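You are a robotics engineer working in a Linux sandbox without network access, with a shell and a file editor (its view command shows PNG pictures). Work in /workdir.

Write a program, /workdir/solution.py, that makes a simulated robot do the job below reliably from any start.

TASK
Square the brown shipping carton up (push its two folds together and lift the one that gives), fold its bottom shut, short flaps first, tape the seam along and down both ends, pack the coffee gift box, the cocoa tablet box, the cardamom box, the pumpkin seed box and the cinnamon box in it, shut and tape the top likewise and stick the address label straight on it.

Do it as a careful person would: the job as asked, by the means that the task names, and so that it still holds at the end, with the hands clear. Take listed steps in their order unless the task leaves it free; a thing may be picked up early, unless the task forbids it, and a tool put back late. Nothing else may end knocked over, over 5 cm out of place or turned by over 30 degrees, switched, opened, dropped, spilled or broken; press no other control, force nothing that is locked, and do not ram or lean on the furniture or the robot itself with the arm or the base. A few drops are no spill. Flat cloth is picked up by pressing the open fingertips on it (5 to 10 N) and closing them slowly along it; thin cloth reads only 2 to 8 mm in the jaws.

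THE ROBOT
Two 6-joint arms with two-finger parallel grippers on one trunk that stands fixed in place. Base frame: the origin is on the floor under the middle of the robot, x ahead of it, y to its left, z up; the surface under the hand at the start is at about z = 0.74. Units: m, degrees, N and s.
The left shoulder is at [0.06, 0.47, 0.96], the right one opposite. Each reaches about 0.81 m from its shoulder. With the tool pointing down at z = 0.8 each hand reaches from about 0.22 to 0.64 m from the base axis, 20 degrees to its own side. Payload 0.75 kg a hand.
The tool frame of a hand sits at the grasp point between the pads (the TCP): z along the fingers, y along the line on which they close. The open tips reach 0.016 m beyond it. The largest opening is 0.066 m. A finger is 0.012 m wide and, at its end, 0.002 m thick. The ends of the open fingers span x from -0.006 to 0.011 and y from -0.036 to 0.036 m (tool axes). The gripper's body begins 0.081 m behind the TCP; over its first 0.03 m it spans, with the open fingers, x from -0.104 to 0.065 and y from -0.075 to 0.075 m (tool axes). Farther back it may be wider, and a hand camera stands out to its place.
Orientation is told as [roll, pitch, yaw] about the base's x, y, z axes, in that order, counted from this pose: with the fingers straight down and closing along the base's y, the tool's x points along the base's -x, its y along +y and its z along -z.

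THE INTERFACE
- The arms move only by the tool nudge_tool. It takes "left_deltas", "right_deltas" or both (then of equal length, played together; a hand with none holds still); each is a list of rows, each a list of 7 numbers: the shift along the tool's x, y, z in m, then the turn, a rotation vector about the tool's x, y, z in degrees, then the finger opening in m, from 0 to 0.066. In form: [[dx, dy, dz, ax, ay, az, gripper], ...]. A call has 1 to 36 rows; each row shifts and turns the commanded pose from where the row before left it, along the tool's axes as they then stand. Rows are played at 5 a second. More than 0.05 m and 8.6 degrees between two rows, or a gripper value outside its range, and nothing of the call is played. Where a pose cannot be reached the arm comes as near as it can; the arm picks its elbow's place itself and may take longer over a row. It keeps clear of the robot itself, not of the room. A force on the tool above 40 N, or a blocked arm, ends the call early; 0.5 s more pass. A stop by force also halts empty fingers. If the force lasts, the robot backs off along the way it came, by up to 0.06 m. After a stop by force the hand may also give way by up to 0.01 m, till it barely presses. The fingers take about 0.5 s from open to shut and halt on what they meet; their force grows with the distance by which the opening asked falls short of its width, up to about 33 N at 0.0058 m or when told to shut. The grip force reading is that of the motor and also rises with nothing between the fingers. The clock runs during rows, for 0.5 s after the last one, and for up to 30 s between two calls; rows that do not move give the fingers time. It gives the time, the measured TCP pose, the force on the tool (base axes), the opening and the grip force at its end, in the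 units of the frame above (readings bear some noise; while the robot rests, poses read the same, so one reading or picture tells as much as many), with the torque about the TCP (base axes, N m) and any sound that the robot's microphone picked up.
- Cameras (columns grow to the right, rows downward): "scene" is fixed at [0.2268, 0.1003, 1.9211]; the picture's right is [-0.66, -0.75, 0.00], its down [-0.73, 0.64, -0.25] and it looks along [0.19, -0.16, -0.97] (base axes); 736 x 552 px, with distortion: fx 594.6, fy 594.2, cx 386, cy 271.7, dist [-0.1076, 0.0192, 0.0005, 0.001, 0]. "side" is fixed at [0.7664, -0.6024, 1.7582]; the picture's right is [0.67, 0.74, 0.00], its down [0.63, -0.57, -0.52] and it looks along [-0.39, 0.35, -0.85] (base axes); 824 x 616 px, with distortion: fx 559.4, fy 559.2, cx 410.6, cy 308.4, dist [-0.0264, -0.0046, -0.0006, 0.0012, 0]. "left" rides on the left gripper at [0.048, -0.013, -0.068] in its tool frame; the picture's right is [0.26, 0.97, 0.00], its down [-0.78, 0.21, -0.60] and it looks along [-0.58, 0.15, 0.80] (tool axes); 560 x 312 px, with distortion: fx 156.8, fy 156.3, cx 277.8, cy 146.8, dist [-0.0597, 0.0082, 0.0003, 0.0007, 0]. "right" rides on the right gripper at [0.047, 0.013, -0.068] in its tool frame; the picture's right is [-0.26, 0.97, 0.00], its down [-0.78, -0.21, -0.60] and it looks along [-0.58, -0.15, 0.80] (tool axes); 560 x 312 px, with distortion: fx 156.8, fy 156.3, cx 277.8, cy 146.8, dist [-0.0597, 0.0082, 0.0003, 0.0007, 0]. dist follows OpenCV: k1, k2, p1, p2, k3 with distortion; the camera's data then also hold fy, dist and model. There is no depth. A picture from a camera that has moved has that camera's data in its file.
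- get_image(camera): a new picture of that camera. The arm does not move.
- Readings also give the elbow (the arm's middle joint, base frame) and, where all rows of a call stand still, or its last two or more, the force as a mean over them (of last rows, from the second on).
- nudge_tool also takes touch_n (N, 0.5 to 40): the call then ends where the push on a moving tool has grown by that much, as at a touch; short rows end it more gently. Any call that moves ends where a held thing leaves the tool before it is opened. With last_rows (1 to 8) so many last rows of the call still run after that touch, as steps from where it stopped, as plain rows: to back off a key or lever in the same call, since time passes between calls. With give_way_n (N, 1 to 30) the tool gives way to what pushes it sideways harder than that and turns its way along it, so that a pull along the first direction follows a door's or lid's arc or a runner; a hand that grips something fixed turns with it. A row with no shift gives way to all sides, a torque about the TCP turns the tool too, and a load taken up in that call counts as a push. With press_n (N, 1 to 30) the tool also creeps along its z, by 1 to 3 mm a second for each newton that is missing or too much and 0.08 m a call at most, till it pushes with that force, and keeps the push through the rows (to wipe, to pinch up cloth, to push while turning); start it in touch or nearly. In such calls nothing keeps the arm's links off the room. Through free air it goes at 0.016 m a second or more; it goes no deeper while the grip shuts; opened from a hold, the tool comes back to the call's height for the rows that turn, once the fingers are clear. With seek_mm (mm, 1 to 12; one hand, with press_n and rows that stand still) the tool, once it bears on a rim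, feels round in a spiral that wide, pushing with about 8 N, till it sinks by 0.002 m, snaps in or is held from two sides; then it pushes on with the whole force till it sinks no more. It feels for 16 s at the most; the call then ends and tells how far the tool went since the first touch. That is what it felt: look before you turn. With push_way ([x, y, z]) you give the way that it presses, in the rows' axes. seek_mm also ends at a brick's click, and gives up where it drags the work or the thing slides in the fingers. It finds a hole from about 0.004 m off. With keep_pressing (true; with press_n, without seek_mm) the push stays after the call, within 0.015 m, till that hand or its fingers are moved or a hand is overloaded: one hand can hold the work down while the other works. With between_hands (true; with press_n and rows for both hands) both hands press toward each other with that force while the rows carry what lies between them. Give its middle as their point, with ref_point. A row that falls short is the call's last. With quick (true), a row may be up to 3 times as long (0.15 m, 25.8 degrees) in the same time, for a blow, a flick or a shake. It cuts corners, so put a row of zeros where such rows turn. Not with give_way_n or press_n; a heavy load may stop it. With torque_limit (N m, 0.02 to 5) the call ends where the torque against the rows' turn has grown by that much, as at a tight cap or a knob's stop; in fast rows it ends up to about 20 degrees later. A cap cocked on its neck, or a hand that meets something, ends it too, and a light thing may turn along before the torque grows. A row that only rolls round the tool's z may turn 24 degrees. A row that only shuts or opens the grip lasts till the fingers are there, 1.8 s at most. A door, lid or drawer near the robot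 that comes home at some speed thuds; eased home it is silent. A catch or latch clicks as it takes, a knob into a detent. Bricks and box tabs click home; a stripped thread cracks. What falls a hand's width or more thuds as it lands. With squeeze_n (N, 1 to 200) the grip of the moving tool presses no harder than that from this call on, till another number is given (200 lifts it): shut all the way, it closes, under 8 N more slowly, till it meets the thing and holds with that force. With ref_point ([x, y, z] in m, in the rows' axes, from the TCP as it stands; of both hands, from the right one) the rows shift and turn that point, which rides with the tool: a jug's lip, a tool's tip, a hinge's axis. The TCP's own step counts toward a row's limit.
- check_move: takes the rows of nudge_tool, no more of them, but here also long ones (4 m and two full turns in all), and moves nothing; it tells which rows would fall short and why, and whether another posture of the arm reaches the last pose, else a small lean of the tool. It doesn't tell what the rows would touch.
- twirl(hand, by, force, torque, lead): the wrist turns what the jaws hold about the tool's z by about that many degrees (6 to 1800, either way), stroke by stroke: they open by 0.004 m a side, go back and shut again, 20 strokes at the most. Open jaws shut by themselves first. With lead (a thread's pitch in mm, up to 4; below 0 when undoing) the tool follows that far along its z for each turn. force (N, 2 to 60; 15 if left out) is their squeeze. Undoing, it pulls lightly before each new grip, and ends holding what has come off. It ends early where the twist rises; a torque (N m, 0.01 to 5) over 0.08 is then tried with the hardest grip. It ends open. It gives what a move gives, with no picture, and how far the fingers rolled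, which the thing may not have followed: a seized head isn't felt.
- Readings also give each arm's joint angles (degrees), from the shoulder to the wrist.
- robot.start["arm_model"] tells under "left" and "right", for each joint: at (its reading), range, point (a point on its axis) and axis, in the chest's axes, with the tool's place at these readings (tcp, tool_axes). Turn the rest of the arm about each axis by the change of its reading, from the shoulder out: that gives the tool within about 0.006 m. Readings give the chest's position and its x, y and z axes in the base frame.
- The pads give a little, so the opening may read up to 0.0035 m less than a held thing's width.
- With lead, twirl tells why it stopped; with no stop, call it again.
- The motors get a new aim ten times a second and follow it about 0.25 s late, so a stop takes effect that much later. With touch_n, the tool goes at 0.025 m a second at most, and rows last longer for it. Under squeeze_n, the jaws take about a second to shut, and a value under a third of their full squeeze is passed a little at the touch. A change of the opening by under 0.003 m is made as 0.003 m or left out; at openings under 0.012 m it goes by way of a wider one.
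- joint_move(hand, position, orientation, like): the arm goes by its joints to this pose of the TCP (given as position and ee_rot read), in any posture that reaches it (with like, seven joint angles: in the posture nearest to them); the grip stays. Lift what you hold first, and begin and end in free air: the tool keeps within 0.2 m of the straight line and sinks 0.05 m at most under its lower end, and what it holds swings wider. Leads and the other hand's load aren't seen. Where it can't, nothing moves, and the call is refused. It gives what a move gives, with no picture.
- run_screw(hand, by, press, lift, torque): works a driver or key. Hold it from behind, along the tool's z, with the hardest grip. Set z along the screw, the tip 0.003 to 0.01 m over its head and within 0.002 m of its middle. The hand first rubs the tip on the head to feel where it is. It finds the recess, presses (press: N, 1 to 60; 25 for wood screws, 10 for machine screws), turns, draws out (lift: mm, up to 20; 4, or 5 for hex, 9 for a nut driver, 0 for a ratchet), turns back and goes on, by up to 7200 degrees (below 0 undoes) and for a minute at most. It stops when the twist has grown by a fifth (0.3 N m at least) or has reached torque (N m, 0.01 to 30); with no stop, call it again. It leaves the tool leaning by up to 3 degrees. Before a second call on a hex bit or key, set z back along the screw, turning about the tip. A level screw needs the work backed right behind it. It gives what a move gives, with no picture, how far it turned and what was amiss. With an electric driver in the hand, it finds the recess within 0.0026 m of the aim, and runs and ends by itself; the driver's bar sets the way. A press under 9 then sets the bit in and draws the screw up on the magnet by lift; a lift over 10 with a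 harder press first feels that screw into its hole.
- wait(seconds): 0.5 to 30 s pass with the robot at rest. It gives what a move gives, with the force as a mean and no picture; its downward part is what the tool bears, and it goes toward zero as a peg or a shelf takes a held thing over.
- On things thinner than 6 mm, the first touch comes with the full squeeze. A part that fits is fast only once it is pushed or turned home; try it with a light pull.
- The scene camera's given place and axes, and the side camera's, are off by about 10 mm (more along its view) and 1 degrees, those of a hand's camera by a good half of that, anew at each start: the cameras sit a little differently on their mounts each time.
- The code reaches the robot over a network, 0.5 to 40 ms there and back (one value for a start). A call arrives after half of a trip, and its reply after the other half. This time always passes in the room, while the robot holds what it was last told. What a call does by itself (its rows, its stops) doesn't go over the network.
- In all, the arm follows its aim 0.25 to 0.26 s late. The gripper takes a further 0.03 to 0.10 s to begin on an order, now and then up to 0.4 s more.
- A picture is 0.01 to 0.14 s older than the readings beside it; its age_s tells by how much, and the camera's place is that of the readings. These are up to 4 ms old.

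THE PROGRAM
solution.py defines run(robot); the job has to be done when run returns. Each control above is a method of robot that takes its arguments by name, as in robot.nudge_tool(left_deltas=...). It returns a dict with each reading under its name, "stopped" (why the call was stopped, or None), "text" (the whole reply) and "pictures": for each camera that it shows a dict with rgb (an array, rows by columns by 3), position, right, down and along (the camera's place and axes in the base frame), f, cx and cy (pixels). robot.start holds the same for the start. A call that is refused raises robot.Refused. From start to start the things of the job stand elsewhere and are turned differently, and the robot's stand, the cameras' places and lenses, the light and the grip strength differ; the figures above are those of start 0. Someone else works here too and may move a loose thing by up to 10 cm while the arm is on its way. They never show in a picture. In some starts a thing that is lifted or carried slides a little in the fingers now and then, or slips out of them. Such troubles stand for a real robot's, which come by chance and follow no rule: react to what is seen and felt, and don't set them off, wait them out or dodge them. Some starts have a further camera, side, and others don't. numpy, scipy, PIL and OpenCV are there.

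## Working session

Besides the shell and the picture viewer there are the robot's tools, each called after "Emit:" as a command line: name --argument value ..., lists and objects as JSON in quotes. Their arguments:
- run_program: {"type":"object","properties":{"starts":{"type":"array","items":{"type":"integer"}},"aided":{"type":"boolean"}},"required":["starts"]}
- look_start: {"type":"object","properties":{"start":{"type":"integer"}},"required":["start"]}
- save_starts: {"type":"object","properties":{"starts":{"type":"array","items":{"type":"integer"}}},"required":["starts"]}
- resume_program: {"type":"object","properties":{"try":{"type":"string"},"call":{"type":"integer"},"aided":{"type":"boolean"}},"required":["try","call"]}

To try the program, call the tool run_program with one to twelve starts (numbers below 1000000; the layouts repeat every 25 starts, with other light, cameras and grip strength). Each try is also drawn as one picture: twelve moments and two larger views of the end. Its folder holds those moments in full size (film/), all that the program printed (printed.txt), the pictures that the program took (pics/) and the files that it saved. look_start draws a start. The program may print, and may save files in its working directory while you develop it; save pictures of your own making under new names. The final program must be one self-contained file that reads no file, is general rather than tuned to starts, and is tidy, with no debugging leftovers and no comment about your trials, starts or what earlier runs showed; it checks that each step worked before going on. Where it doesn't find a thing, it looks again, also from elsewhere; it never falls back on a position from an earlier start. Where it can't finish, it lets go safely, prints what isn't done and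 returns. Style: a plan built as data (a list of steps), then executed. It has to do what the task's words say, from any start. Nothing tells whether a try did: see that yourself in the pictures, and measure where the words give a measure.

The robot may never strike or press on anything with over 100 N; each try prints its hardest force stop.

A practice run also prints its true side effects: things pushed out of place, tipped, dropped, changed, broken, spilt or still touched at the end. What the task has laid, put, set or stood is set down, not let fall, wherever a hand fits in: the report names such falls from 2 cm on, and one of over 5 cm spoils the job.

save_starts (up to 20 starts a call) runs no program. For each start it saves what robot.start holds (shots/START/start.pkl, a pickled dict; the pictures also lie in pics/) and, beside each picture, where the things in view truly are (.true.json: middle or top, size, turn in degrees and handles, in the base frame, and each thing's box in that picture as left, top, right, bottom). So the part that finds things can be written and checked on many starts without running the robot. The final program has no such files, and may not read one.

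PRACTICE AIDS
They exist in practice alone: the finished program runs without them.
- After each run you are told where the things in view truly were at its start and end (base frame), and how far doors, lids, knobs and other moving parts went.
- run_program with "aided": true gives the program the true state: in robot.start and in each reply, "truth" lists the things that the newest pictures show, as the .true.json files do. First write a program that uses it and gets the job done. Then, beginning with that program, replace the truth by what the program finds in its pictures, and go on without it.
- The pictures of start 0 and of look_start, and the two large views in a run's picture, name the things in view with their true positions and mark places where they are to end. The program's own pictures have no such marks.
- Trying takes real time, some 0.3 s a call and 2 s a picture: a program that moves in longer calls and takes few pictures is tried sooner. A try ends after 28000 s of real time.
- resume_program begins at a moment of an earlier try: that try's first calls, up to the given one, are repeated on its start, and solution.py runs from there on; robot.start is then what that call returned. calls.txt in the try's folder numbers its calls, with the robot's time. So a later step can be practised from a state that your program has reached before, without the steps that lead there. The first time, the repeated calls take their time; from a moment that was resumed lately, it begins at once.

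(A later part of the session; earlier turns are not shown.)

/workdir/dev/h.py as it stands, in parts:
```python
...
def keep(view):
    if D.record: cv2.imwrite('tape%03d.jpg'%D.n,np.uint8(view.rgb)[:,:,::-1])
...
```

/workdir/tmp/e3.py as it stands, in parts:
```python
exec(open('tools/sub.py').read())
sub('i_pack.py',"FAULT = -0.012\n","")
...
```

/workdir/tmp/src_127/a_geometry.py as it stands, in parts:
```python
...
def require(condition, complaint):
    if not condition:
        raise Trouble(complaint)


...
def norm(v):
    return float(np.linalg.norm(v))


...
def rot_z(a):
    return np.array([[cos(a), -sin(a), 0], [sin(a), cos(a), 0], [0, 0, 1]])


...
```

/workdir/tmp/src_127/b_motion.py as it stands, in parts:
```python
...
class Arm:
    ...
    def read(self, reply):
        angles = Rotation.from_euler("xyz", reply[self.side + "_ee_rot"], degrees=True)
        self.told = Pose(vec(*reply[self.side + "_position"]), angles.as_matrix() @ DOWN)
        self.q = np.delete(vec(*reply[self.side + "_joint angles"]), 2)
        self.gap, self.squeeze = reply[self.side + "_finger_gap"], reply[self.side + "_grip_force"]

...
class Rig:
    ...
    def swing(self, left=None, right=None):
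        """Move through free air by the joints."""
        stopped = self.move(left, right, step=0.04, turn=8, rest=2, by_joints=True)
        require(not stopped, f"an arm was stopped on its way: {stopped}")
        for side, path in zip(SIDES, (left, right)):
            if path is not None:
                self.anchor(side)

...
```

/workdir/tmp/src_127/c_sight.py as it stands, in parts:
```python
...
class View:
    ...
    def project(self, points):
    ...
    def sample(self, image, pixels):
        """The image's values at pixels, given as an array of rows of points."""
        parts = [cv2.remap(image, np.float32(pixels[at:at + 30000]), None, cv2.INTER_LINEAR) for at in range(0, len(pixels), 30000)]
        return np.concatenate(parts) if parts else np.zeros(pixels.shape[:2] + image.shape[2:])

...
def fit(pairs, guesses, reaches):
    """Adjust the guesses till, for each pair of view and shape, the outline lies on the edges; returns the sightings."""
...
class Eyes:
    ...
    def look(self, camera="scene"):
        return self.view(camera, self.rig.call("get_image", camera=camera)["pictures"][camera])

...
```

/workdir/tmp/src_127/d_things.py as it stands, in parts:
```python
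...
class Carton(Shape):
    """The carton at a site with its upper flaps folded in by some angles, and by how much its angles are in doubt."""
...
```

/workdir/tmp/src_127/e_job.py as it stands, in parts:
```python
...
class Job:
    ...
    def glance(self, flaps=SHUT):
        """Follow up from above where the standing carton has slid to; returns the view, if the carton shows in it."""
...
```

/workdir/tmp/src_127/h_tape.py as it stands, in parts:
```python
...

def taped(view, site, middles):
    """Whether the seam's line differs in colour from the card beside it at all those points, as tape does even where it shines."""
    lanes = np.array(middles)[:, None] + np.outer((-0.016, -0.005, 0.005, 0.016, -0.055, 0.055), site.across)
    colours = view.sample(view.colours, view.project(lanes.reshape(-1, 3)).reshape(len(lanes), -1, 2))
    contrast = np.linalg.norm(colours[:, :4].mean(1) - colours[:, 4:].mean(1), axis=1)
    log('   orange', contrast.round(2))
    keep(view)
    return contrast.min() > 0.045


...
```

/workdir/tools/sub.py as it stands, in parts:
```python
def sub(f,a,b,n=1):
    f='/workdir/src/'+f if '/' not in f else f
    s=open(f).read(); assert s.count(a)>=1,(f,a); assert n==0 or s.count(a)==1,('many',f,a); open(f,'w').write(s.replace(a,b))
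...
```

View /workdir/tmp/m.png

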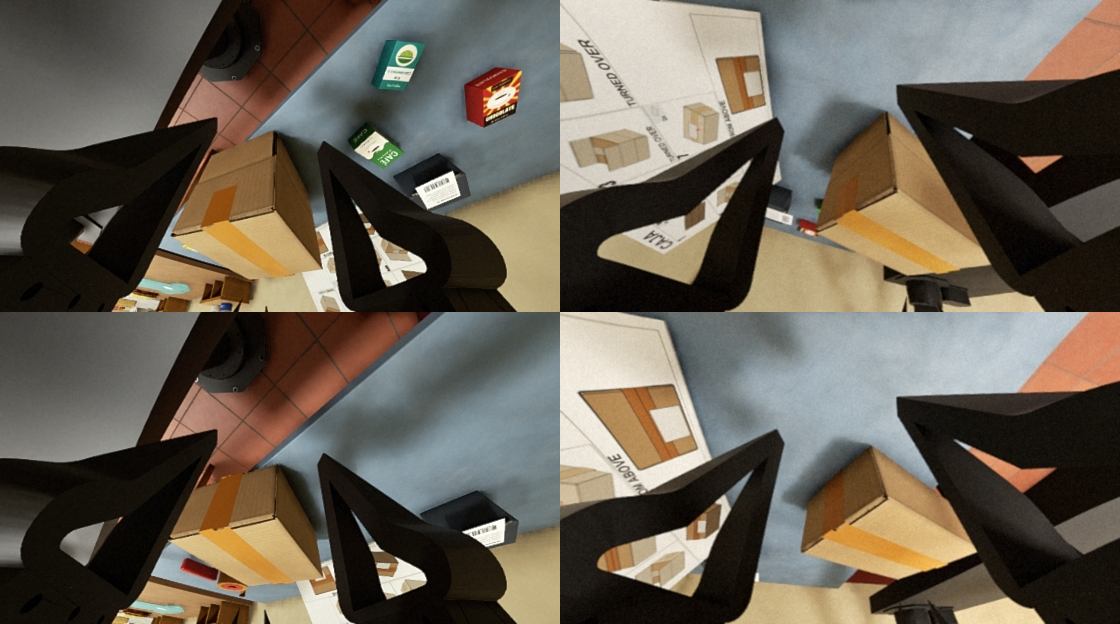

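```bash
cd /workdir; grep -h "orange" runs/12[3-7]_*/log.txt | awk 'NF<=6' | tr -d '[]' | awk '{m=$2; for(i=3;i<=NF;i++) if($i<m) m=$i; print m}' | sort -n | head -12 | tr '\n' ' '; cat > tmp/e4.py <<'E'
exec(open('tools/sub.py').read())
s=open('src/h_tape.py').read()
i=s.index("def taped(view")
s=s[:i]+'''def taped(view, site, places):
    """Whether the seam's line differs in colour from the card beside it, at each of those places (along, up)."""
    lanes = np.array([[site.at(along, across, up) for across in (-0.016, -0.005, 0.005, 0.016, -0.055, 0.055)] for along, up in places])
    colours = view.sample(view.colours, view.project(lanes.reshape(-1, 3)).reshape(len(lanes), -1, 2))
    contrast = np.linalg.norm(colours[:, :4].mean(1) - colours[:, 4:].mean(1), axis=1)
    log('   orange', contrast.round(2))
    keep(view)
    return contrast > 0.08


def check_tape(job):
    """Look at either half of the tape from a hand, and at the seam from above too, since tape may shine."""
    above, site = job.glance(), job.site
    require(above, "the carton is not where it was")
    job.rig.swing(*(Pose(site.at(way * 0.22, way * 0.13, 0.09), rot_z(site.yaw + 52 + way * 90) @ DOWN, OPEN) for way in (1, -1)))
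    views = [job.eyes.look(side) for side in SIDES]
    job.rig.swing(PARKED, PARKED)
    for view, way in zip(views, (1, -1)):
        carton = Carton(site, SHUT, 0, 0)
        fit([(view, carton)], [carton], (6, 3))
        seam = [(way * along, LONG_HINGE) for along in np.arange(0.01, 0.12, 0.02)]
        tail = [(way * (LENGTH + SHEET) / 2, up) for up in (0.038, 0.028, 0.017, 0.004)]
        require(all(taped(above, site, seam) | taped(view, carton.site, seam)), "the seam is not taped all along")
        require(all(taped(view, carton.site, tail)), "the tape does not run down both ends")
'''
open('src/h_tape.py','w').write(s)
E
python tmp/e4.py; grep -n "taped(" src/*.py; cat src/j_label.py src/k_fallen.py; sed -n 1,110p src/c_sight.py
```

```text
0.12 0.13 0.14 0.16 0.18 0.18 0.19 0.2 0.21 0.22 0.23 0.23 src/h_tape.py:222:def taped(view, site, places):
src/h_tape.py:244:        require(all(taped(above, site, seam) | taped(view, carton.site, seam)), "the seam is not taped all along")
src/h_tape.py:245:        require(all(taped(view, carton.site, tail)), "the tape does not run down both ends")


# --------------------------------------------------------------------------- the label

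LABEL_LENGTH, LABEL_BITE, LABEL_ACROSS = 0.114, 0.013, 0.04


def pinching_label(point, yaw, pitch, gap=0):
    """The fingertips one above the other at the point, pointing toward yaw."""
    return tips_at(point, aim(heading(yaw) * cos(pitch) - Z * sin(pitch), y=-Z), gap)


def label_end(label):
    return label.blocks[0, 0] + (LABEL_LENGTH / 2 - LABEL_BITE) * heading(label.yaw)


def take_label(job):
    rig, arm, label = job.rig, job.rig.left, job.loose["address label"]
    job.hover_over("address label", arm, lambda shape: tips_at(label_end(shape), pointing(shape.yaw + 180, 55, -1), OPEN), 0.06)
    back, grasp = heading(label.yaw), pinching_label(label_end(label), label.yaw + 180, 20, 0.03)
    ready = shifted(grasp, 0.035 * back)
    rig.swing(left=[arm.start_of([shifted(ready, 0.06 * Z), ready, grasp])])
    rig.move(left=ready)
    rig.settle("left")
    rig.move(left=grasp, step=0.008)
    rig.settle("left")
    labellog('at')
    rig.grip(left=0)
    job.taken = Taken(arm, "address label", grasp)
    rig.move(left=[shifted(grasp, drawn * back + up * Z, 0) for drawn, up in ((0.02, 0.02), (0.06, 0.07))], step=0.005)
    rig.move(left=shifted(grasp, 0.08 * back + 0.16 * Z, 0), step=0.015)
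    labellog('up')


def sloping_label(z, x, y, yaw, slope):
    """The label, from the point at which it is pinched."""
    axes = rot_z(yaw) @ rot_y(slope)
    return block(vec(x, y, z) + (LABEL_LENGTH / 2 - LABEL_BITE) * axes[:, 0], axes, (LABEL_LENGTH / 2, 0.038, 0.0002))[None]


def rubbing(site, along, across, up, gap=0):
    return tips_at(site.at(along, across, LONG_HINGE + SHEET / 2 + up), pointing(site.yaw - 90, 58), gap)


def stick_label(job):
    """Lay the label down beside the seam, free end first, and press it on before letting go."""
    rig, arm, site = job.rig, job.rig.left, job.site
    free, yaw, offset = LABEL_LENGTH - LABEL_BITE, site.yaw - 180, 0 * Z

    def laying(slope, up=0, back=0, gap=0):
        point = site.at(free * cos(slope) - LABEL_LENGTH / 2 + back, LABEL_ACROSS, LONG_HINGE + 0.004 + free * sin(slope) + up)
        return pinching_label(point - offset, yaw, 28, gap)

    rig.move(left=shifted(laying(39), 0.05 * Z + 0.1 * site.across), step=0.02, turn=5)
    rig.move(left=laying(39, 0.025))
    rig.settle("left")
    view = job.glance()
    require(view, "the carton is not where it was")
    label = Shape(partial(sloping_label, arm.tips[2]), ("white", "not white"), (*arm.tips[:2], yaw, 39), (0.008, 0.008, 8, 3))
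    sightings = fit([(view, label)], [label], (12, 6, 3))
    log('held', mm(label.centre - flat(arm.tips)), label.value[2:] - (yaw, 0), match(sightings))
    labellog('held')
    require(match(sightings) > 0.4, "the label is not between the fingers")
    site, offset = job.site, label.centre - flat(arm.tips)
    yaw += wrap(site.yaw - 180 - label.yaw)
    rig.move(left=laying(39, 0.015), step=0.006)
    rig.settle("left")
    rig.move(left=[laying(slope) for slope in (39, 33, 25, 15, 5, 0)], step=0.004)
    labellog('laid')
    rig.swing(right=rubbing(site, -0.022, LABEL_ACROSS, 0.06, 0.05))
    rig.move(right=rubbing(site, -0.022, LABEL_ACROSS, -0.01, 0.05), step=0.008)
    job.taken = None
    rig.grip(left=0.008)
    rig.move(left=laying(0, 0.003, 0.03, 0.008), step=0.003)
    labellog('drawn')
    rig.move(laying(0, 0.04, 0.06), rubbing(site, -0.022, LABEL_ACROSS, 0.04), step=0.012)


def rub_label(job):
    """Rub the label on, lane by lane, while the left hand keeps the carton from sliding."""
    rig, site = job.rig, job.site
    holding = on_seam(site, -0.022, 0.1, 0.06, 0, 55, 20)
    rig.swing(left=shifted(holding, 0.07 * Z))
    rig.move(left=holding, step=0.01)
    for across in LABEL_ACROSS + vec(0, -0.027, 0.027):
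        rig.move(right=rubbing(site, -0.05, across, 0.025), step=0.012)
        rig.settle("right")
        rig.move(right=[rubbing(site, along, across, up) for along, up in ((-0.05, -0.005), (0.058, -0.005), (0.05, 0.025))], step=0.008)
        labellog('rubbed'); angles()
    rig.back_off(0.12)
    rig.swing(PARKED, PARKED)
    view, site = job.glance(), job.site
    require(view, "the carton is not where it was")
    label = Shape(partial(lying_label, z=site.level + LONG_HINGE + SHEET / 2), ("not card", "card"),
                  (*site.at(0, LABEL_ACROSS, 0)[:2], site.yaw), LOOSE)
    found = match(fit([(view, label)], [label], (14, 7, 3)))
    log('label', found, mm((label.centre - site.centre) @ np.c_[site.along, site.across]), wrap(label.yaw - site.yaw))
    require(found > FOUND and abs(wrap(label.yaw - site.yaw)) < 5, "the label does not lie straight on the carton")


# --------------------------------------------------------------------------- things that have fallen

def find_fallen_gun(job, rests):
    """The gun in that one of the ways of coming to rest which shows best, from above and from the right hand."""
    arm, views, guns = job.rig.right, [job.eyes.look()], [on_table(fallen_gun, *rest) for rest in 2 * rests]
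    inside = grid([1], *[(-0.7, 0, 0.7)] * 3)

    def merit(gun):
        share = search(views, gun, around(gun, 0.04, 0.005, 20, 4), 0.005)
        return share * np.prod([evidence(view, "red", inside @ gun.blocks[:1]) for view in views])

    for gun, yaw in zip(guns, np.repeat((0, 180), len(rests))):
        cores = inside @ gun.blocks - gun.centre
        signs = ("red", cores[0]), ("not table", np.vstack(cores)[::7]), ("table", np.vstack([cores[0] + 0.06 * Y, cores[0] - 0.06 * Y]))
        spots = spots_of(views[0], job.all_but("tape gun"), job.near_edge, "red", gun.blocks[0, 0, 2], 0.96)
        places = turned(spots[spots[:, 1] < 0.2], yaw + np.arange(-90, 90, 6))
        if len(places):
            put(gun, places[np.argmax(sum(evidence(views[0], colour, laid(points, places)) for colour, points in signs))])
    reel = flat(max(guns, key=merit).blocks[-1, 0])
    job.rig.swing(right=Pose(reel - 0.08 * unit(reel - flat(arm.shoulder)) + Z, DOWN, OPEN))
    views.append(job.eyes.look("right"))
    merits = [*map(merit, guns)]
    gun = guns[np.argmax(merits)]
    gun.spread[3:] = 5, 4, 0.01  # it may be propped up on something
    fit([(view, gun) for view in views], [gun], (8, 4, 3))
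    fallenlog(job, 'gun', views, guns, merits)
    require(max(merits) > 0.05, "the tape gun is not to be found")
    return gun


def shove(job, top, way):
    """Press on that point of a thing with the fingers shut, and draw them by the way; returns whether it was felt."""
    rig, pose = job.rig, tips_at(top - 0.02 * Z, DOWN, 0)
    rig.swing(right=[shifted(pose, 0.14 * Z), shifted(pose, 0.05 * Z)])
    rig.settle("right")
    rig.move(right=pose, step=0.008)
    gunlog('pressed')
    felt = rig.right.lag[2] > 0.006
    rig.move(right=[shifted(pose, way), shifted(pose, way + 0.12 * Z)], step=0.008)
    rig.swing(right=PARKED)
    return felt


def carry_gun_back(job, gun, end):
    """Lift the gun by the end of its handle, so that it swings down between the fingers, and lay it down the right side up."""
    rig, arm, home = job.rig, job.rig.right, job.gun_place
    ahead, others = home.R[:, 0], np.vstack([job.all_but("tape gun"), gun.blocks[1:]])

    def path(spin):
        grasp = Pose(end, rot_z(gun.yaw + gun.prior[3] + spin) @ GRIP.R, 0)
        upright = Pose(vec(0.42, home.p[1], 1.09), rot_z(spin) @ home.R, 0)
        down = [Pose(home.p + (0.195 - 0.28 * cos(pitch)) * ahead + 0.28 * sin(pitch) * Z,
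                     rotation(0.8 * pitch * np.cross(ahead, Z)) @ upright.R, 0) for pitch in range(70, -1, -10)]
        return ([grasp, shifted(grasp, 0.12 * Z), shifted(grasp, 0.32 * Z + 0.3 * flat(upright.p - end))],
                [upright, shifted(down[0], 0.06 * Z)], down)

    def merit(paths):
        twist = max(abs(arm.joints_for(arm.eased(pose))[5]) for pose in sum(paths, []))
        return min(170 - twist, 10) + 1000 * min(clearance(hand_at(arm.eased(paths[0][0])), others)[0], 0.01)

    up, across, down = max(map(path, (0, 180)), key=merit)
    grasp = arm.eased(up[0]._replace(gap=0.06))
    rig.swing(right=[shifted(grasp, 0.2 * Z), backed(grasp, 0.06)])
    rig.settle("right")
    rig.move(right=grasp, step=0.008)
    rig.grip(right=0)
    gunlog('shut')
    if holds_gun(arm):
        rig.move(right=up[1:], step=0.012)
        gunlog('up')
    if holds_gun(arm):
        rig.move(right=across, step=0.015, by_joints=True)
        gunlog('across')
        rig.move(right=down, step=0.01)
        gunlog('down')
    rig.grip(right=0.055)
    rig.move(right=backed(arm.goal, 0.12), step=0.015)
    rig.swing(right=PARKED)


def retrieve_gun(job):
    """If the tape gun has slipped from the fingers, get it to lie in its place again."""
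    arm, home, rests = job.rig.right, job.gun_place, GUN_RESTS
    if not home:
        return
    for _ in range(6):
        gun, rests = find_fallen_gun(job, rests), GUN_RESTS
        end, reel, roll = gun.blocks[0, 0] - 0.65 * gun.blocks[0, 1], gun.blocks[-1, 0], gun.prior[3]
        end[2] = max(end[2] + 0.005, TABLE + gun.prior[5])
        if roll % 180:
            way = heading(gun.yaw + roll)
            if not shove(job, reel + 0.055 * Z + 0.008 * way, 0.09 * way):
                rests = GUN_RESTS[:2]
        elif roll == 0 and norm(flat(gun.centre - home.p)) < 0.09 and heading(gun.yaw) @ home.R[:, 0] > cos(20):
            put(job.loose["tape gun"], gun.value[:3])
            job.gun_place = None
            return job.rig.swing(right=PARKED)
        elif arm.strain(Pose(end, DOWN)) > (0.14 if roll else 0.08):  # upside down, it slides badly
            shove(job, reel + 0.028 * Z, flat(home.p + 0.06 * home.R[:, 0] - reel))
        else:
            carry_gun_back(job, gun, end)
    raise Trouble("the tape gun does not lie in its place")


# --------------------------------------------------------------------------- pictures

WORK_AREA = grid(np.arange(0.3, 0.72, 0.01), np.arange(-0.65, 0.65, 0.01), [TABLE])
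WHITE = (0.11, -0.09)  # the tint that overexposed pixels have lost


def covers(blocks, eye, rays):
    """Whether each ray from the eye meets any of the blocks."""
    hit = np.zeros(len(rays), bool)
    for centre, inverse in zip(blocks[:, 0], np.linalg.inv(blocks[:, 1:])):
        start, way = ((eye - centre) @ inverse)[:, None], inverse.T @ rays.T + 1e-12
        one, other = (-1 - start) / way, (1 - start) / way
        hit |= np.maximum(np.minimum(one, other).max(0), 0) < np.maximum(one, other).min(0)
    return hit


class View:
    """One picture, its camera, and its colours told relative to the blue of the table."""

    def __init__(self, picture, arm, guesses):
        self.rgb = picture["rgb"].astype(np.float32)
        self.focal = vec(picture["f"], picture.get("fy", picture["f"]))
        self.centre = vec(picture["cx"], picture["cy"])
        self.dist = vec(*picture.get("dist", [0] * 5))
        self.given = Pose(vec(*picture["position"]), np.array([picture["right"], picture["down"], picture["along"]]).T)
        self.arm, self.guesses = arm, guesses
        if arm:
            self.told, self.q, self.gap = arm.told, arm.q, arm.gap
            self.given = Pose((self.given.p - arm.told.p) @ arm.told.R, arm.told.R.T @ self.given.R)
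        self.state = self.tool = self.eye = self.axes = self.colours = None
        self.shades = {}
        self.place()

    def place(self):
        """Put the camera where the guesses have it: the first moves it on its mount, the last with its hand."""
        state = np.concatenate([guess.value for guess in self.guesses])
        if not np.array_equal(state, self.state):
            self.state, self.eye, self.axes = state, self.given.p + state[:3], rotation(state[3:6]) @ self.given.R
            if self.arm:
                p, R, _ = self.arm.corrected(self.told, self.q)
                self.tool = Pose(p + state[-6:-3], rotation(state[-3:]) @ R)
                self.eye, self.axes = self.tool.p + self.tool.R @ self.eye, self.tool.R @ self.axes

    def project(self, points):
        local = (points - self.eye) @ self.axes
        x, y = np.clip(local[..., :2] / np.maximum(local[..., 2:], 1e-3), -3.5, 3.5).T
        k1, k2, p1, p2, k3 = self.dist
        r = x * x + y * y
        radial = 1 + r * (k1 + r * (k2 + r * k3))
        return np.array([x * radial + 2 * p1 * x * y + p2 * (r + 2 * x * x),
                         y * radial + p1 * (r + 2 * y * y) + 2 * p2 * x * y]).T * self.focal + self.centre

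    def rays(self, pixels):
        ideal = ((np.asarray(pixels, float) - self.centre) / self.focal).reshape(-1, 1, 2)
        plain = cv2.undistortPointsIter(ideal, np.eye(3), self.dist, None, None, (cv2.TERM_CRITERIA_COUNT, 20, 0))
        return np.insert(plain[:, 0], 2, 1, axis=1) @ self.axes.T

    def sample(self, image, pixels):
        """The image's values at pixels, given as an array of rows of points."""
        parts = [cv2.remap(image, np.float32(pixels[at:at + 30000]), None, cv2.INTER_LINEAR) for at in range(0, len(pixels), 30000)]
        return np.concatenate(parts) if parts else np.zeros(pixels.shape[:2] + image.shape[2:])

    def hide(self, blocks):
        """Note which pixels the blocks stand before."""
        height, width = self.rgb.shape[:2]
        pixels = grid(np.arange(2, height, 4), np.arange(2, width, 4))[:, ::-1]
        covered = covers(blocks, self.eye, self.rays(pixels)).reshape(len(range(2, height, 4)), -1)
        clear = cv2.resize(np.float32(~covered), (width, height))
        clear[[0, -1]] = clear[:, [0, -1]] = 0
        self.shades["clear"] = cv2.erode(np.float32(clear > 0.5), np.ones((7, 7)))

    def shows(self, points):
        ahead = (points - self.eye) @ self.axes[:, 2] > 0.02
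        return ahead & (self.sample(self.shades["clear"], self.project(points)[:, None])[:, 0] > 0.5)

    def balance(self, table=None):
        """Tell each pixel's log red and log blue over green and its light relative to the table's; returns these."""
        logs = np.log(cv2.GaussianBlur(self.rgb, (0, 0), 0.7) + 8)
        colours = np.dstack([logs[..., 0] - logs[..., 1], logs[..., 2] - logs[..., 1], logs.mean(2)])
        shown = WORK_AREA[self.shows(WORK_AREA)]
        if len(shown) > 100:
            seen = self.sample(colours, self.project(shown)[:, None])[:, 0]
            seen = seen[seen[:, 2] > np.percentile(seen[:, 2], 90) - 0.8]
            blueness = seen[:, 1] - seen[:, 0]
            if table is None:
                table = np.median(seen[blueness > np.percentile(blueness, 85) - 0.15], axis=0)
            alike = seen[np.linalg.norm(seen[:, :2] - table[:2], axis=1) < 0.12]
            if len(alike) > 30:
                table = vec(*table[:2], np.median(alike[:, 2]))
        self.colours = np.float32(colours - table)
        glare = cv2.GaussianBlur(ramp(self.rgb.max(2), 238, 252) * ramp(self.rgb.min(2), 200, 230), (0, 0), 0.7)
        self.colours[..., :2] += glare[..., None] * (WHITE - self.colours[..., :2])
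        return table

    def shade(self, name):
        """How much each pixel is of the named colour, from 0 to 1."""
        if name not in self.shades:
            self.shades[name] = 1 - self.shade(name[4:]) if name.startswith("not ") \
                else np.float32(COLOURS[name](*self.colours.transpose(2, 0, 1)))
        return self.shades[name]


COLOURS = {
    "table": lambda red, blue, light: (ramp(np.abs(red - blue + 0.04 + 0.05 * light), 0.2, 0.13) * ramp(np.abs(red + blue), 0.17, 0.09)
                                       * ramp(light, -1.4, -1.1)),
    "card": lambda red, blue, light: (ramp(red - blue, 0.3, 0.45) * ramp(red - blue, 1.6, 1.35) * ramp(red, -0.05, 0.05)
                                      * ramp(blue + 0.6 * red, 0.05, -0.05) * ramp(light, -1.5, -1.2)),
    "red": lambda red, blue, light: ramp(red + 0.6 * blue, 0.35, 0.55),
```

```bash
cd /workdir; sed -i 's/return contrast > 0.08/return contrast > 0.065/' src/h_tape.py; python tools/build.py tmp/final.py; tools/full.sh 4; cat tools/brief.py | head -30
```

```text
undefined set()
unused set()
unread attributes set()
2106 lines; longest 142
"""python tools/brief.py run [context lines]"""
import sys,glob,re,os
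ctx=int(sys.argv[2]) if len(sys.argv)>2 else 6
for d in sorted(sum((glob.glob('/workdir/runs/%s*'%r) for r in sys.argv[1].split(',')),[]),key=lambda d:(d.split('_')[0],int(d.split('start')[-1]))):
    if not os.path.exists(d+'/log.txt'): print(d,'no log'); continue
    L=[re.sub(r' +',' ',l.rstrip().replace('np.float64','').replace(' tilt=0','')).replace('[ ','[') for l in open(d+'/log.txt')]
    print('==',os.path.basename(d)); step=''; ev=[]; shown=-1
    for i,l in enumerate(L):
        if l.startswith('MARK'): step=l.split()[2]; at=l.split()[1]
        elif l.startswith(('TROUBLE','CRASH')):
            if ev: print('  ','; '.join(ev)); ev=[]
            print('  @',step,at)
            for x in L[max(i-ctx,shown+1):i+(12 if l[0]=='C' else 2)]:
                if not x.startswith('MARK'): print('    ',x[:165])
            shown=i+1
        elif l.startswith(('STOP','REFUSED','REACH')) or l.startswith('SND') and not(l.endswith('snap') and 'tape' in step): ev.append('%s:%s'%(step,re.sub(r'stopped in |the force on the tool passed its limit at|\(the read.*','',l)[:70]))
        elif l.startswith(('PRINT Not','PRINT The','PRINT While')): ev.append(l[6:50])
        elif l.startswith('lid') and float(l.split()[-1])<.85 and int(l.split()[1])>9: ev.append(l[:12])
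        elif l.startswith(' confirm') and 'hand' in l and float(l.split()[-1])<.68: ev.append(l)
        elif l.startswith(' orange') and min(map(float,l[l.index('[')+1:l.index(']')].split()))<.11: ev.append(l)
        elif l.startswith('label'): ev.append(re.sub(r'(\.\d\d)\d+',r'\1',l))
    print('  ','; '.join(ev),'| last',step)
```

Emit:
run_program --starts '[4012,4013,4014,4015,4016,4017,4018,4019,4020,4021,4022,4023]' --aided true

```text
start 4012: the program ran to its end; ended at 1163 s after 442 calls; force stops 0; side effects: none; picture: runs/130_start4012/film.png
truly, at the start (base frame, m): coffee gift box middle [0.357, 0.344, 0.76], turned 16.0 degrees; brown shipping carton inside top [0.425, 0.165, 0.828], turned -90.0 degrees; cocoa tablet box middle [0.371, 0.611, 0.758], turned 53.0 degrees; cardamom box middle [0.412, 0.487, 0.755], turned -128.0 degrees; pumpkin seed box middle [0.323, -0.393, 0.756], turned -79.0 degrees; cinnamon box middle [0.589, -0.378, 0.754], turned -156.0 degrees; address label middle [0.58, 0.41, 0.815], turned -90.0 degrees; brown shipping carton back bottom flap middle [0.376, -0.005, 0.752], turned to 0.0 degrees (shut 90.0, open 0.0); brown shipping carton right bottom flap middle [0.38, -0.04, 0.745], turned to -0.0 degrees (shut 90.0, open 0.0); brown shipping carton back wall middle [0.47, -0.005, 0.752], turned to 178.0 degrees (shut 90.0, open 0.0); brown shipping carton front bottom flap middle [0.376, 0.165, 0.742], turned to 0.0 degrees (shut 90.0, open 0.0); brown shipping carton right wall middle [0.47, -0.04, 0.745], turned to 2.0 degrees (shut 90.0, open 0.0); brown shipping carton left bottom flap middle [0.38, 0.2, 0.749], turned to 0.0 degrees (shut 90.0, open 0.0); brown shipping carton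 left wall middle [0.47, 0.2, 0.749], turned to 2.0 degrees (shut 90.0, open 0.0); label feeder middle [0.606, 0.41, 0.777], turned -90.0 degrees; brown shipping carton back top flap middle [0.564, -0.005, 0.752], turned to 0.0 degrees (shut 90.0, open 0.0)
truly, at the end (base frame, m): brown shipping carton middle [0.389, -0.12, 0.792], turned 161.0 degrees; coffee gift box middle [0.458, -0.1, 0.767], turned -108.0 degrees; brown shipping carton inside top [0.418, -0.037, 0.748], turned 161.0 degrees; cocoa tablet box middle [0.347, -0.058, 0.765], turned 71.0 degrees; cardamom box middle [0.392, 0.018, 0.762], turned -108.0 degrees; pumpkin seed box middle [0.486, -0.007, 0.763], turned 70.0 degrees; cinnamon box middle [0.482, -0.019, 0.793], turned -108.0 degrees; address label middle [0.433, -0.001, 0.845], turned -109.0 degrees
truly, parts that move: brown shipping carton back bottom flap turns from 90 (shut) to 0 (open) degrees: 0 at the start, -4.8 to 90.4 on the way, 90 at the end; brown shipping carton right bottom flap turns from 90 (shut) to 0 (open) degrees: -0 at the start, -0 to 172 on the way, 89.7 at the end; brown shipping carton back wall turns from 90 (shut) to 0 (open) degrees: 178 at the start, 45 to 178 on the way, 88.1 at the end; brown shipping carton front bottom flap turns from 90 (shut) to 0 (open) degrees: 0 at the start, -1.4 to 90.3 on the way, 90 at the end; brown shipping carton right wall turns from 90 (shut) to 0 (open) degrees: 2 at the start, 2 to 135 on the way, 91.9 at the end; brown shipping carton left bottom flap turns from 90 (shut) to 0 (open) degrees: 0 at the start, -0.9 to 172 on the way, 89.7 at the end; brown shipping carton left wall turns from 90 (shut) to 0 (open) degrees: 2 at the start, 2 to 135 on the way, 91.9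 at the end; brown shipping carton back top flap turns from 90 (shut) to 0 (open) degrees: 0 at the start, -2.1 to 90.3 on the way, 90.3 at the end

start 4013: the program ran to its end; ended at 1492 s after 568 calls; force stops 0; side effects: none; picture: runs/130_start4013/film.png
truly, at the start (base frame, m): brown shipping carton middle [0.43, -0.029, 0.742], turned -109.0 degrees; coffee gift box middle [0.339, 0.268, 0.76], turned 8.0 degrees; brown shipping carton inside top [0.388, -0.015, 0.828], turned -109.0 degrees; cocoa tablet box middle [0.626, 0.339, 0.758], turned -89.0 degrees; cardamom box middle [0.311, 0.385, 0.755], turned -66.0 degrees; pumpkin seed box middle [0.418, -0.528, 0.756], turned -98.0 degrees; cinnamon box middle [0.363, -0.645, 0.754], turned -11.0 degrees; address label middle [0.499, 0.223, 0.815], turned -98.0 degrees; brown shipping carton back bottom flap middle [0.286, -0.16, 0.752], turned to 0.0 degrees (shut 90.0, open 0.0); brown shipping carton back wall middle [0.375, -0.19, 0.752], turned to 178.0 degrees (shut 90.0, open 0.0); brown shipping carton front bottom flap middle [0.341, 0.001, 0.742], turned to 0.0 degrees (shut 90.0, open 0.0); brown shipping carton left bottom flap middle [0.356, 0.033, 0.749], turned to 0.0 degrees (shut 90.0, open 0.0); brown shipping carton left wall middle [0.441, 0.004, 0.749], turned to 2.0 degrees (shut 90.0, open 0.0); brown shipping carton back top flap middle [0.464, -0.221, 0.752], turned to 0.0 degrees (shut 90.0, open 0.0); brown shipping carton front top flap middle [0.519, -0.06, 0.742], turned to 0.0 degrees (shut 90.0, open 0.0); brown shipping carton left top flap middle [0.526, -0.025, 0.749], turned to 0.0 degrees (shut 90.0, open 0.0)
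truly, at the end (base frame, m): brown shipping carton middle [0.379, -0.137, 0.792], turned 156.0 degrees; coffee gift box middle [0.447, -0.131, 0.767], turned 70.0 degrees; cocoa tablet box middle [0.345, -0.081, 0.765], turned -117.0 degrees; cardamom box middle [0.393, -0.007, 0.762], turned 67.0 degrees; pumpkin seed box middle [0.482, -0.043, 0.763], turned 67.0 degrees; cinnamon box middle [0.476, -0.054, 0.793], turned -112.0 degrees; address label middle [0.435, -0.022, 0.845], turned -113.0 degrees
truly, parts that move: brown shipping carton back bottom flap turns from 90 (shut) to 0 (open) degrees: 0 at the start, -6.9 to 90.3 on the way, 90 at the end; brown shipping carton back wall turns from 90 (shut) to 0 (open) degrees: 178 at the start, 45 to 178 on the way, 88 at the end; brown shipping carton front bottom flap turns from 90 (shut) to 0 (open) degrees: 0 at the start, -0.2 to 90.3 on the way, 90 at the end; brown shipping carton left bottom flap turns from 90 (shut) to 0 (open) degrees: 0 at the start, 0 to 172 on the way, 89.7 at the end; brown shipping carton left wall turns from 90 (shut) to 0 (open) degrees: 2 at the start, 2 to 135 on the way, 92 at the end; brown shipping carton back top flap turns from 90 (shut) to 0 (open) degrees: 0 at the start, -0.9 to 90.3 on the way, 90.3 at the end; brown shipping carton front top flap turns from 90 (shut) to 0 (open) degrees: 0 at the start, -5.1 to 90.3 on the way, 90.1 at the end; brown shipping carton left top flap turns from 90 (shut) to 0 (open) degrees: 0 at the start, -1.2 to 105.3 on the way, 90 at the end
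Trouble: the tape has not been cut

start 4014: the program ran to its end; ended at 1170 s after 457 calls; force stops 0; side effects: none; picture: runs/130_start4014/film.png
truly, at the start (base frame, m): coffee gift box middle [0.348, 0.309, 0.76], turned -66.0 degrees; brown shipping carton inside top [0.425, 0.065, 0.828], turned -90.0 degrees; cocoa tablet box middle [0.344, 0.411, 0.758], turned 107.0 degrees; cardamom box middle [0.481, 0.485, 0.755], turned -56.0 degrees; pumpkin seed box middle [0.365, -0.539, 0.756], turned 101.0 degrees; cinnamon box middle [0.563, -0.525, 0.754], turned -74.0 degrees; address label middle [0.58, 0.31, 0.815], turned -90.0 degrees; brown shipping carton back bottom flap middle [0.376, -0.105, 0.752], turned to 0.0 degrees (shut 90.0, open 0.0); brown shipping carton right bottom flap middle [0.38, -0.14, 0.745], turned to -0.0 degrees (shut 90.0, open 0.0); brown shipping carton back wall middle [0.47, -0.105, 0.752], turned to 178.0 degrees (shut 90.0, open 0.0); brown shipping carton right wall middle [0.47, -0.14, 0.745], turned to 2.0 degrees (shut 90.0, open 0.0); brown shipping carton front bottom flap middle [0.376, 0.065, 0.742], turned to 0.0 degrees (shut 90.0, open 0.0); brown shipping carton left bottom flap middle [0.38, 0.1, 0.749], turned to 0.0 degrees (shut 90.0, open 0.0); brown shipping carton back top flap middle [0.564, -0.105, 0.752], turned to 0.0 degrees (shut 90.0, open 0.0); brown shipping carton right top flap middle [0.56, -0.14, 0.745], turned to -0.0 degrees (shut 90.0, open 0.0); brown shipping carton left wall middle [0.47, 0.1, 0.749], turned to 2.0 degrees (shut 90.0, open 0.0)
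truly, at the end (base frame, m): brown shipping carton middle [0.398, -0.136, 0.792], turned 159.0 degrees; coffee gift box middle [0.468, -0.124, 0.767], turned 74.0 degrees; brown shipping carton inside top [0.428, -0.055, 0.748], turned 159.0 degrees; cocoa tablet box middle [0.361, -0.077, 0.765], turned 69.0 degrees; cardamom box middle [0.403, -0.001, 0.762], turned -109.0 degrees; pumpkin seed box middle [0.493, -0.036, 0.763], turned -112.0 degrees; cinnamon box middle [0.494, -0.045, 0.793], turned -105.0 degrees; address label middle [0.444, -0.019, 0.845], turned -111.0 degrees
truly, parts that move: brown shipping carton back bottom flap turns from 90 (shut) to 0 (open) degrees: 0 at the start, -5.4 to 90.3 on the way, 90 at the end; brown shipping carton right bottom flap turns from 90 (shut) to 0 (open) degrees: -0 at the start, -0.7 to 172 on the way, 89.7 at the end; brown shipping carton back wall turns from 90 (shut) to 0 (open) degrees: 178 at the start, 45 to 178 on the way, 88 at the end; brown shipping carton right wall turns from 90 (shut) to 0 (open) degrees: 2 at the start, 2 to 135 on the way, 92 at the end; brown shipping carton front bottom flap turns from 90 (shut) to 0 (open) degrees: 0 at the start, -1.2 to 90.4 on the way, 90 at the end; brown shipping carton left bottom flap turns from 90 (shut) to 0 (open) degrees: 0 at the start, -1.4 to 172 on the way, 89.7 at the end; brown shipping carton back top flap turns from 90 (shut) to 0 (open) degrees: 0 at the start, -1.1 to 90.3 on the way, 90.2 at the end; brown shipping carton right top flap turns from 90 (shut) to 0 (open) degrees: -0 at the start, -0.5 to 110.7 on the way, 89.9 at the end

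start 4015: the program ran to its end; ended at 1192 s after 486 calls; force stops 0; side effects: none; picture: runs/130_start4015/film.png
truly, at the start (base frame, m): coffee gift box middle [0.365, 0.305, 0.76], turned -90.0 degrees; brown shipping carton inside top [0.425, 0.115, 0.828], turned -90.0 degrees; cocoa tablet box middle [0.421, 0.382, 0.758], turned 91.0 degrees; cardamom box middle [0.312, 0.538, 0.755], turned 78.0 degrees; pumpkin seed box middle [0.354, -0.439, 0.756], turned -13.0 degrees; cinnamon box middle [0.477, -0.503, 0.754], turned 84.0 degrees; address label middle [0.58, 0.36, 0.815], turned -90.0 degrees; brown shipping carton back bottom flap middle [0.376, -0.055, 0.752], turned to 0.0 degrees (shut 90.0, open 0.0); brown shipping carton right bottom flap middle [0.38, -0.09, 0.745], turned to -0.0 degrees (shut 90.0, open 0.0); brown shipping carton back wall middle [0.47, -0.055, 0.752], turned to 178.0 degrees (shut 90.0, open 0.0); brown shipping carton right wall middle [0.47, -0.09, 0.745], turned to 2.0 degrees (shut 90.0, open 0.0); brown shipping carton front bottom flap middle [0.376, 0.115, 0.742], turned to 0.0 degrees (shut 90.0, open 0.0); brown shipping carton left bottom flap middle [0.38, 0.15, 0.749], turned to 0.0 degrees (shut 90.0, open 0.0); brown shipping carton left wall middle [0.47, 0.15, 0.749], turned to 2.0 degrees (shut 90.0, open 0.0); brown shipping carton back top flap middle [0.564, -0.055, 0.752], turned to 0.0 degrees (shut 90.0, open 0.0); brown shipping carton right top flap middle [0.56, -0.09, 0.745], turned to -0.0 degrees (shut 90.0, open 0.0)
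truly, at the end (base frame, m): brown shipping carton middle [0.396, -0.137, 0.792], turned 159.0 degrees; coffee gift box middle [0.463, -0.122, 0.767], turned -109.0 degrees; brown shipping carton inside top [0.426, -0.056, 0.748], turned 159.0 degrees; cocoa tablet box middle [0.356, -0.077, 0.765], turned 69.0 degrees; cardamom box middle [0.399, 0.001, 0.762], turned 69.0 degrees; pumpkin seed box middle [0.496, -0.03, 0.763], turned 70.0 degrees; cinnamon box middle [0.482, -0.044, 0.793], turned -110.0 degrees; address label middle [0.443, -0.019, 0.845], turned -110.0 degrees
truly, parts that move: brown shipping carton back bottom flap turns from 90 (shut) to 0 (open) degrees: 0 at the start, -6.8 to 90.4 on the way, 90 at the end; brown shipping carton right bottom flap turns from 90 (shut) to 0 (open) degrees: -0 at the start, -0.6 to 171.8 on the way, 89.7 at the end; brown shipping carton back wall turns from 90 (shut) to 0 (open) degrees: 178 at the start, 45 to 178 on the way, 88 at the end; brown shipping carton right wall turns from 90 (shut) to 0 (open) degrees: 2 at the start, 2 to 135 on the way, 92 at the end; brown shipping carton front bottom flap turns from 90 (shut) to 0 (open) degrees: 0 at the start, -0.7 to 90.4 on the way, 90 at the end; brown shipping carton left bottom flap turns from 90 (shut) to 0 (open) degrees: 0 at the start, -0.9 to 172 on the way, 89.7 at the end; brown shipping carton left wall turns from 90 (shut) to 0 (open) degrees: 2 at the start, 2 to 135 on the way, 92 at the end; brown shipping carton back top flap turns from 90 (shut) to 0 (open) degrees: 0 at the start, -1.7 to 90.3 on the way, 90.1 at the end

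start 4016: the program ran to its end; ended at 1166 s after 444 calls; force stops 0; side effects: none; picture: runs/130_start4016/film.png
truly, at the start (base frame, m): coffee gift box middle [0.381, 0.206, 0.76], turned -5.0 degrees; brown shipping carton inside top [0.331, -0.012, 0.828], turned -74.0 degrees; cocoa tablet box middle [0.325, 0.39, 0.758], turned -107.0 degrees; cardamom box middle [0.499, 0.313, 0.755], turned -7.0 degrees; pumpkin seed box middle [0.536, -0.598, 0.756], turned -63.0 degrees; cinnamon box middle [0.38, -0.523, 0.754], turned -90.0 degrees; address label middle [0.625, 0.279, 0.815], turned -125.0 degrees; brown shipping carton back bottom flap middle [0.331, -0.189, 0.752], turned to 0.0 degrees (shut 90.0, open 0.0); brown shipping carton left wall middle [0.364, 0.034, 0.749], turned to 2.0 degrees (shut 90.0, open 0.0); brown shipping carton back wall middle [0.421, -0.163, 0.752], turned to 178.0 degrees (shut 90.0, open 0.0); brown shipping carton right bottom flap middle [0.344, -0.221, 0.745], turned to -0.0 degrees (shut 90.0, open 0.0); brown shipping carton left bottom flap middle [0.277, 0.009, 0.749], turned to 0.0 degrees (shut 90.0, open 0.0); brown shipping carton left top flap middle [0.45, 0.059, 0.749], turned to 0.0 degrees (shut 90.0, open 0.0); brown shipping carton right wall middle [0.431, -0.196, 0.745], turned to 2.0 degrees (shut 90.0, open 0.0); brown shipping carton front bottom flap middle [0.283, -0.025, 0.742], turned to 0.0 degrees (shut 90.0, open 0.0); brown shipping carton front top flap middle [0.464, 0.027, 0.742], turned to 0.0 degrees (shut 90.0, open 0.0)
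truly, at the end (base frame, m): brown shipping carton middle [0.409, -0.132, 0.792], turned 156.0 degrees; coffee gift box middle [0.479, -0.12, 0.767], turned 68.0 degrees; brown shipping carton inside top [0.444, -0.053, 0.748], turned 156.0 degrees; cocoa tablet box middle [0.374, -0.067, 0.765], turned -111.0 degrees; cardamom box middle [0.422, 0.007, 0.762], turned -114.0 degrees; pumpkin seed box middle [0.518, -0.033, 0.763], turned -113.0 degrees; cinnamon box middle [0.507, -0.041, 0.793], turned 71.0 degrees; address label middle [0.463, -0.02, 0.845], turned -114.0 degrees; red tape gun middle [0.462, -0.375, 0.769], turned -8.0 degrees
truly, parts that move: brown shipping carton back bottom flap turns from 90 (shut) to 0 (open) degrees: 0 at the start, -6.4 to 90.4 on the way, 90 at the end; brown shipping carton left wall turns from 90 (shut) to 0 (open) degrees: 2 at the start, 2 to 135 on the way, 92 at the end; brown shipping carton back wall turns from 90 (shut) to 0 (open) degrees: 178 at the start, 45 to 178 on the way, 88 at the end; brown shipping carton right bottom flap turns from 90 (shut) to 0 (open) degrees: -0 at the start, -0 to 170.3 on the way, 89.7 at the end; brown shipping carton left bottom flap turns from 90 (shut) to 0 (open) degrees: 0 at the start, -0.9 to 169.4 on the way, 89.7 at the end; brown shipping carton left top flap turns from 90 (shut) to 0 (open) degrees: 0 at the start, -1.4 to 107.8 on the way, 90 at the end; brown shipping carton right wall turns from 90 (shut) to 0 (open) degrees: 2 at the start, 2 to 135 on the way, 92 at the end; brown shipping carton front bottom flap turns from 90 (shut) to 0 (open) degrees: 0 at the start, -0.8 to 90.3 on the way, 90 at the end

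start 4017: the program ran to its end; ended at 1437 s after 567 calls; force stops 0; side effects: none; picture: runs/130_start4017/film.png
truly, at the start (base frame, m): coffee gift box middle [0.452, 0.223, 0.76], turned 104.0 degrees; brown shipping carton inside top [0.446, 0.045, 0.828], turned -94.0 degrees; cocoa tablet box middle [0.379, 0.37, 0.758], turned 171.0 degrees; cardamom box middle [0.468, 0.445, 0.755], turned 178.0 degrees; pumpkin seed box middle [0.331, -0.456, 0.756], turned 93.0 degrees; cinnamon box middle [0.453, -0.439, 0.754], turned -101.0 degrees; address label middle [0.627, 0.302, 0.815], turned -119.0 degrees; brown shipping carton left bottom flap middle [0.403, 0.083, 0.749], turned to 0.0 degrees (shut 90.0, open 0.0); brown shipping carton back bottom flap middle [0.386, -0.121, 0.752], turned to 0.0 degrees (shut 90.0, open 0.0); brown shipping carton front bottom flap middle [0.397, 0.049, 0.742], turned to 0.0 degrees (shut 90.0, open 0.0); brown shipping carton left wall middle [0.493, 0.077, 0.749], turned to 2.0 degrees (shut 90.0, open 0.0); brown shipping carton right bottom flap middle [0.387, -0.156, 0.745], turned to -0.0 degrees (shut 90.0, open 0.0); brown shipping carton back wall middle [0.479, -0.127, 0.752], turned to 178.0 degrees (shut 90.0, open 0.0); brown shipping carton right wall middle [0.477, -0.162, 0.745], turned to 2.0 degrees (shut 90.0, open 0.0); brown shipping carton left top flap middle [0.582, 0.071, 0.749], turned to 0.0 degrees (shut 90.0, open 0.0); brown shipping carton back top flap middle [0.573, -0.133, 0.752], turned to 0.0 degrees (shut 90.0, open 0.0)
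truly, at the end (base frame, m): brown shipping carton middle [0.38, -0.121, 0.792], turned 158.0 degrees; coffee gift box middle [0.452, -0.108, 0.767], turned -114.0 degrees; brown shipping carton inside top [0.413, -0.041, 0.748], turned 158.0 degrees; cocoa tablet box middle [0.342, -0.066, 0.765], turned -111.0 degrees; cardamom box middle [0.386, 0.015, 0.762], turned 67.0 degrees; pumpkin seed box middle [0.484, -0.017, 0.763], turned -113.0 degrees; cinnamon box middle [0.475, -0.03, 0.793], turned 69.0 degrees; address label middle [0.432, -0.003, 0.845], turned -112.0 degrees
truly, parts that move: brown shipping carton left bottom flap turns from 90 (shut) to 0 (open) degrees: 0 at the start, -0.9 to 172 on the way, 89.7 at the end; brown shipping carton back bottom flap turns from 90 (shut) to 0 (open) degrees: 0 at the start, -6.8 to 90.4 on the way, 90 at the end; brown shipping carton front bottom flap turns from 90 (shut) to 0 (open) degrees: 0 at the start, -0.9 to 90.3 on the way, 90 at the end; brown shipping carton left wall turns from 90 (shut) to 0 (open) degrees: 2 at the start, 2 to 135 on the way, 92 at the end; brown shipping carton right bottom flap turns from 90 (shut) to 0 (open) degrees: -0 at the start, -0.8 to 172 on the way, 89.7 at the end; brown shipping carton back wall turns from 90 (shut) to 0 (open) degrees: 178 at the start, 45 to 178 on the way, 88 at the end; brown shipping carton right wall turns from 90 (shut) to 0 (open) degrees: 2 at the start, 2 to 135 on the way, 92 at the end; brown shipping carton left top flap turns from 90 (shut) to 0 (open) degrees: 0 at the start, -1.3 to 105.9 on the way, 90 at the end
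Trouble: the seam is not taped all along

start 4018: the program ran to its end; ended at 1242 s after 488 calls; force stops 0; side effects: none; picture: runs/130_start4018/film.png
truly, at the start (base frame, m): coffee gift box middle [0.374, 0.431, 0.76], turned 115.0 degrees; brown shipping carton inside top [0.425, 0.065, 0.828], turned -90.0 degrees; cocoa tablet box middle [0.344, 0.289, 0.758], turned 29.0 degrees; cardamom box middle [0.499, 0.476, 0.755], turned -13.0 degrees; pumpkin seed box middle [0.341, -0.486, 0.756], turned -132.0 degrees; cinnamon box middle [0.518, -0.547, 0.754], turned -114.0 degrees; address label middle [0.58, 0.31, 0.815], turned -90.0 degrees; brown shipping carton left bottom flap middle [0.38, 0.1, 0.749], turned to 0.0 degrees (shut 90.0, open 0.0); brown shipping carton back bottom flap middle [0.376, -0.105, 0.752], turned to 0.0 degrees (shut 90.0, open 0.0); brown shipping carton front bottom flap middle [0.376, 0.065, 0.742], turned to 0.0 degrees (shut 90.0, open 0.0); brown shipping carton right bottom flap middle [0.38, -0.14, 0.745], turned to -0.0 degrees (shut 90.0, open 0.0); brown shipping carton left wall middle [0.47, 0.1, 0.749], turned to 2.0 degrees (shut 90.0, open 0.0); brown shipping carton back wall middle [0.47, -0.105, 0.752], turned to 178.0 degrees (shut 90.0, open 0.0); brown shipping carton right wall middle [0.47, -0.14, 0.745], turned to 2.0 degrees (shut 90.0, open 0.0); brown shipping carton left top flap middle [0.56, 0.1, 0.749], turned to 0.0 degrees (shut 90.0, open 0.0); brown shipping carton front top flap middle [0.564, 0.065, 0.742], turned to 0.0 degrees (shut 90.0, open 0.0)
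truly, at the end (base frame, m): brown shipping carton middle [0.38, -0.129, 0.792], turned 160.0 degrees; coffee gift box middle [0.448, -0.116, 0.767], turned -109.0 degrees; brown shipping carton inside top [0.41, -0.047, 0.748], turned 160.0 degrees; cocoa tablet box middle [0.344, -0.077, 0.765], turned -108.0 degrees; cardamom box middle [0.386, 0.005, 0.762], turned -111.0 degrees; pumpkin seed box middle [0.479, -0.026, 0.763], turned 68.0 degrees; cinnamon box middle [0.476, -0.04, 0.793], turned -107.0 degrees; address label middle [0.429, -0.01, 0.845], turned -111.0 degrees
truly, parts that move: brown shipping carton left bottom flap turns from 90 (shut) to 0 (open) degrees: 0 at the start, -0.4 to 172 on the way, 89.7 at the end; brown shipping carton back bottom flap turns from 90 (shut) to 0 (open) degrees: 0 at the start, -7 to 90.4 on the way, 90 at the end; brown shipping carton front bottom flap turns from 90 (shut) to 0 (open) degrees: 0 at the start, -1.4 to 90.3 on the way, 90 at the end; brown shipping carton right bottom flap turns from 90 (shut) to 0 (open) degrees: -0 at the start, -0.5 to 172 on the way, 89.7 at the end; brown shipping carton left wall turns from 90 (shut) to 0 (open) degrees: 2 at the start, 2 to 135 on the way, 92 at the end; brown shipping carton back wall turns from 90 (shut) to 0 (open) degrees: 178 at the start, 45 to 178 on the way, 88 at the end; brown shipping carton right wall turns from 90 (shut) to 0 (open) degrees: 2 at the start, 2 to 135 on the way, 92 at the end; brown shipping carton left top flap turns from 90 (shut) to 0 (open) degrees: 0 at the start, -1.3 to 105.2 on the way, 90 at the end
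Trouble: the cocoa tablet box is not between the fingers

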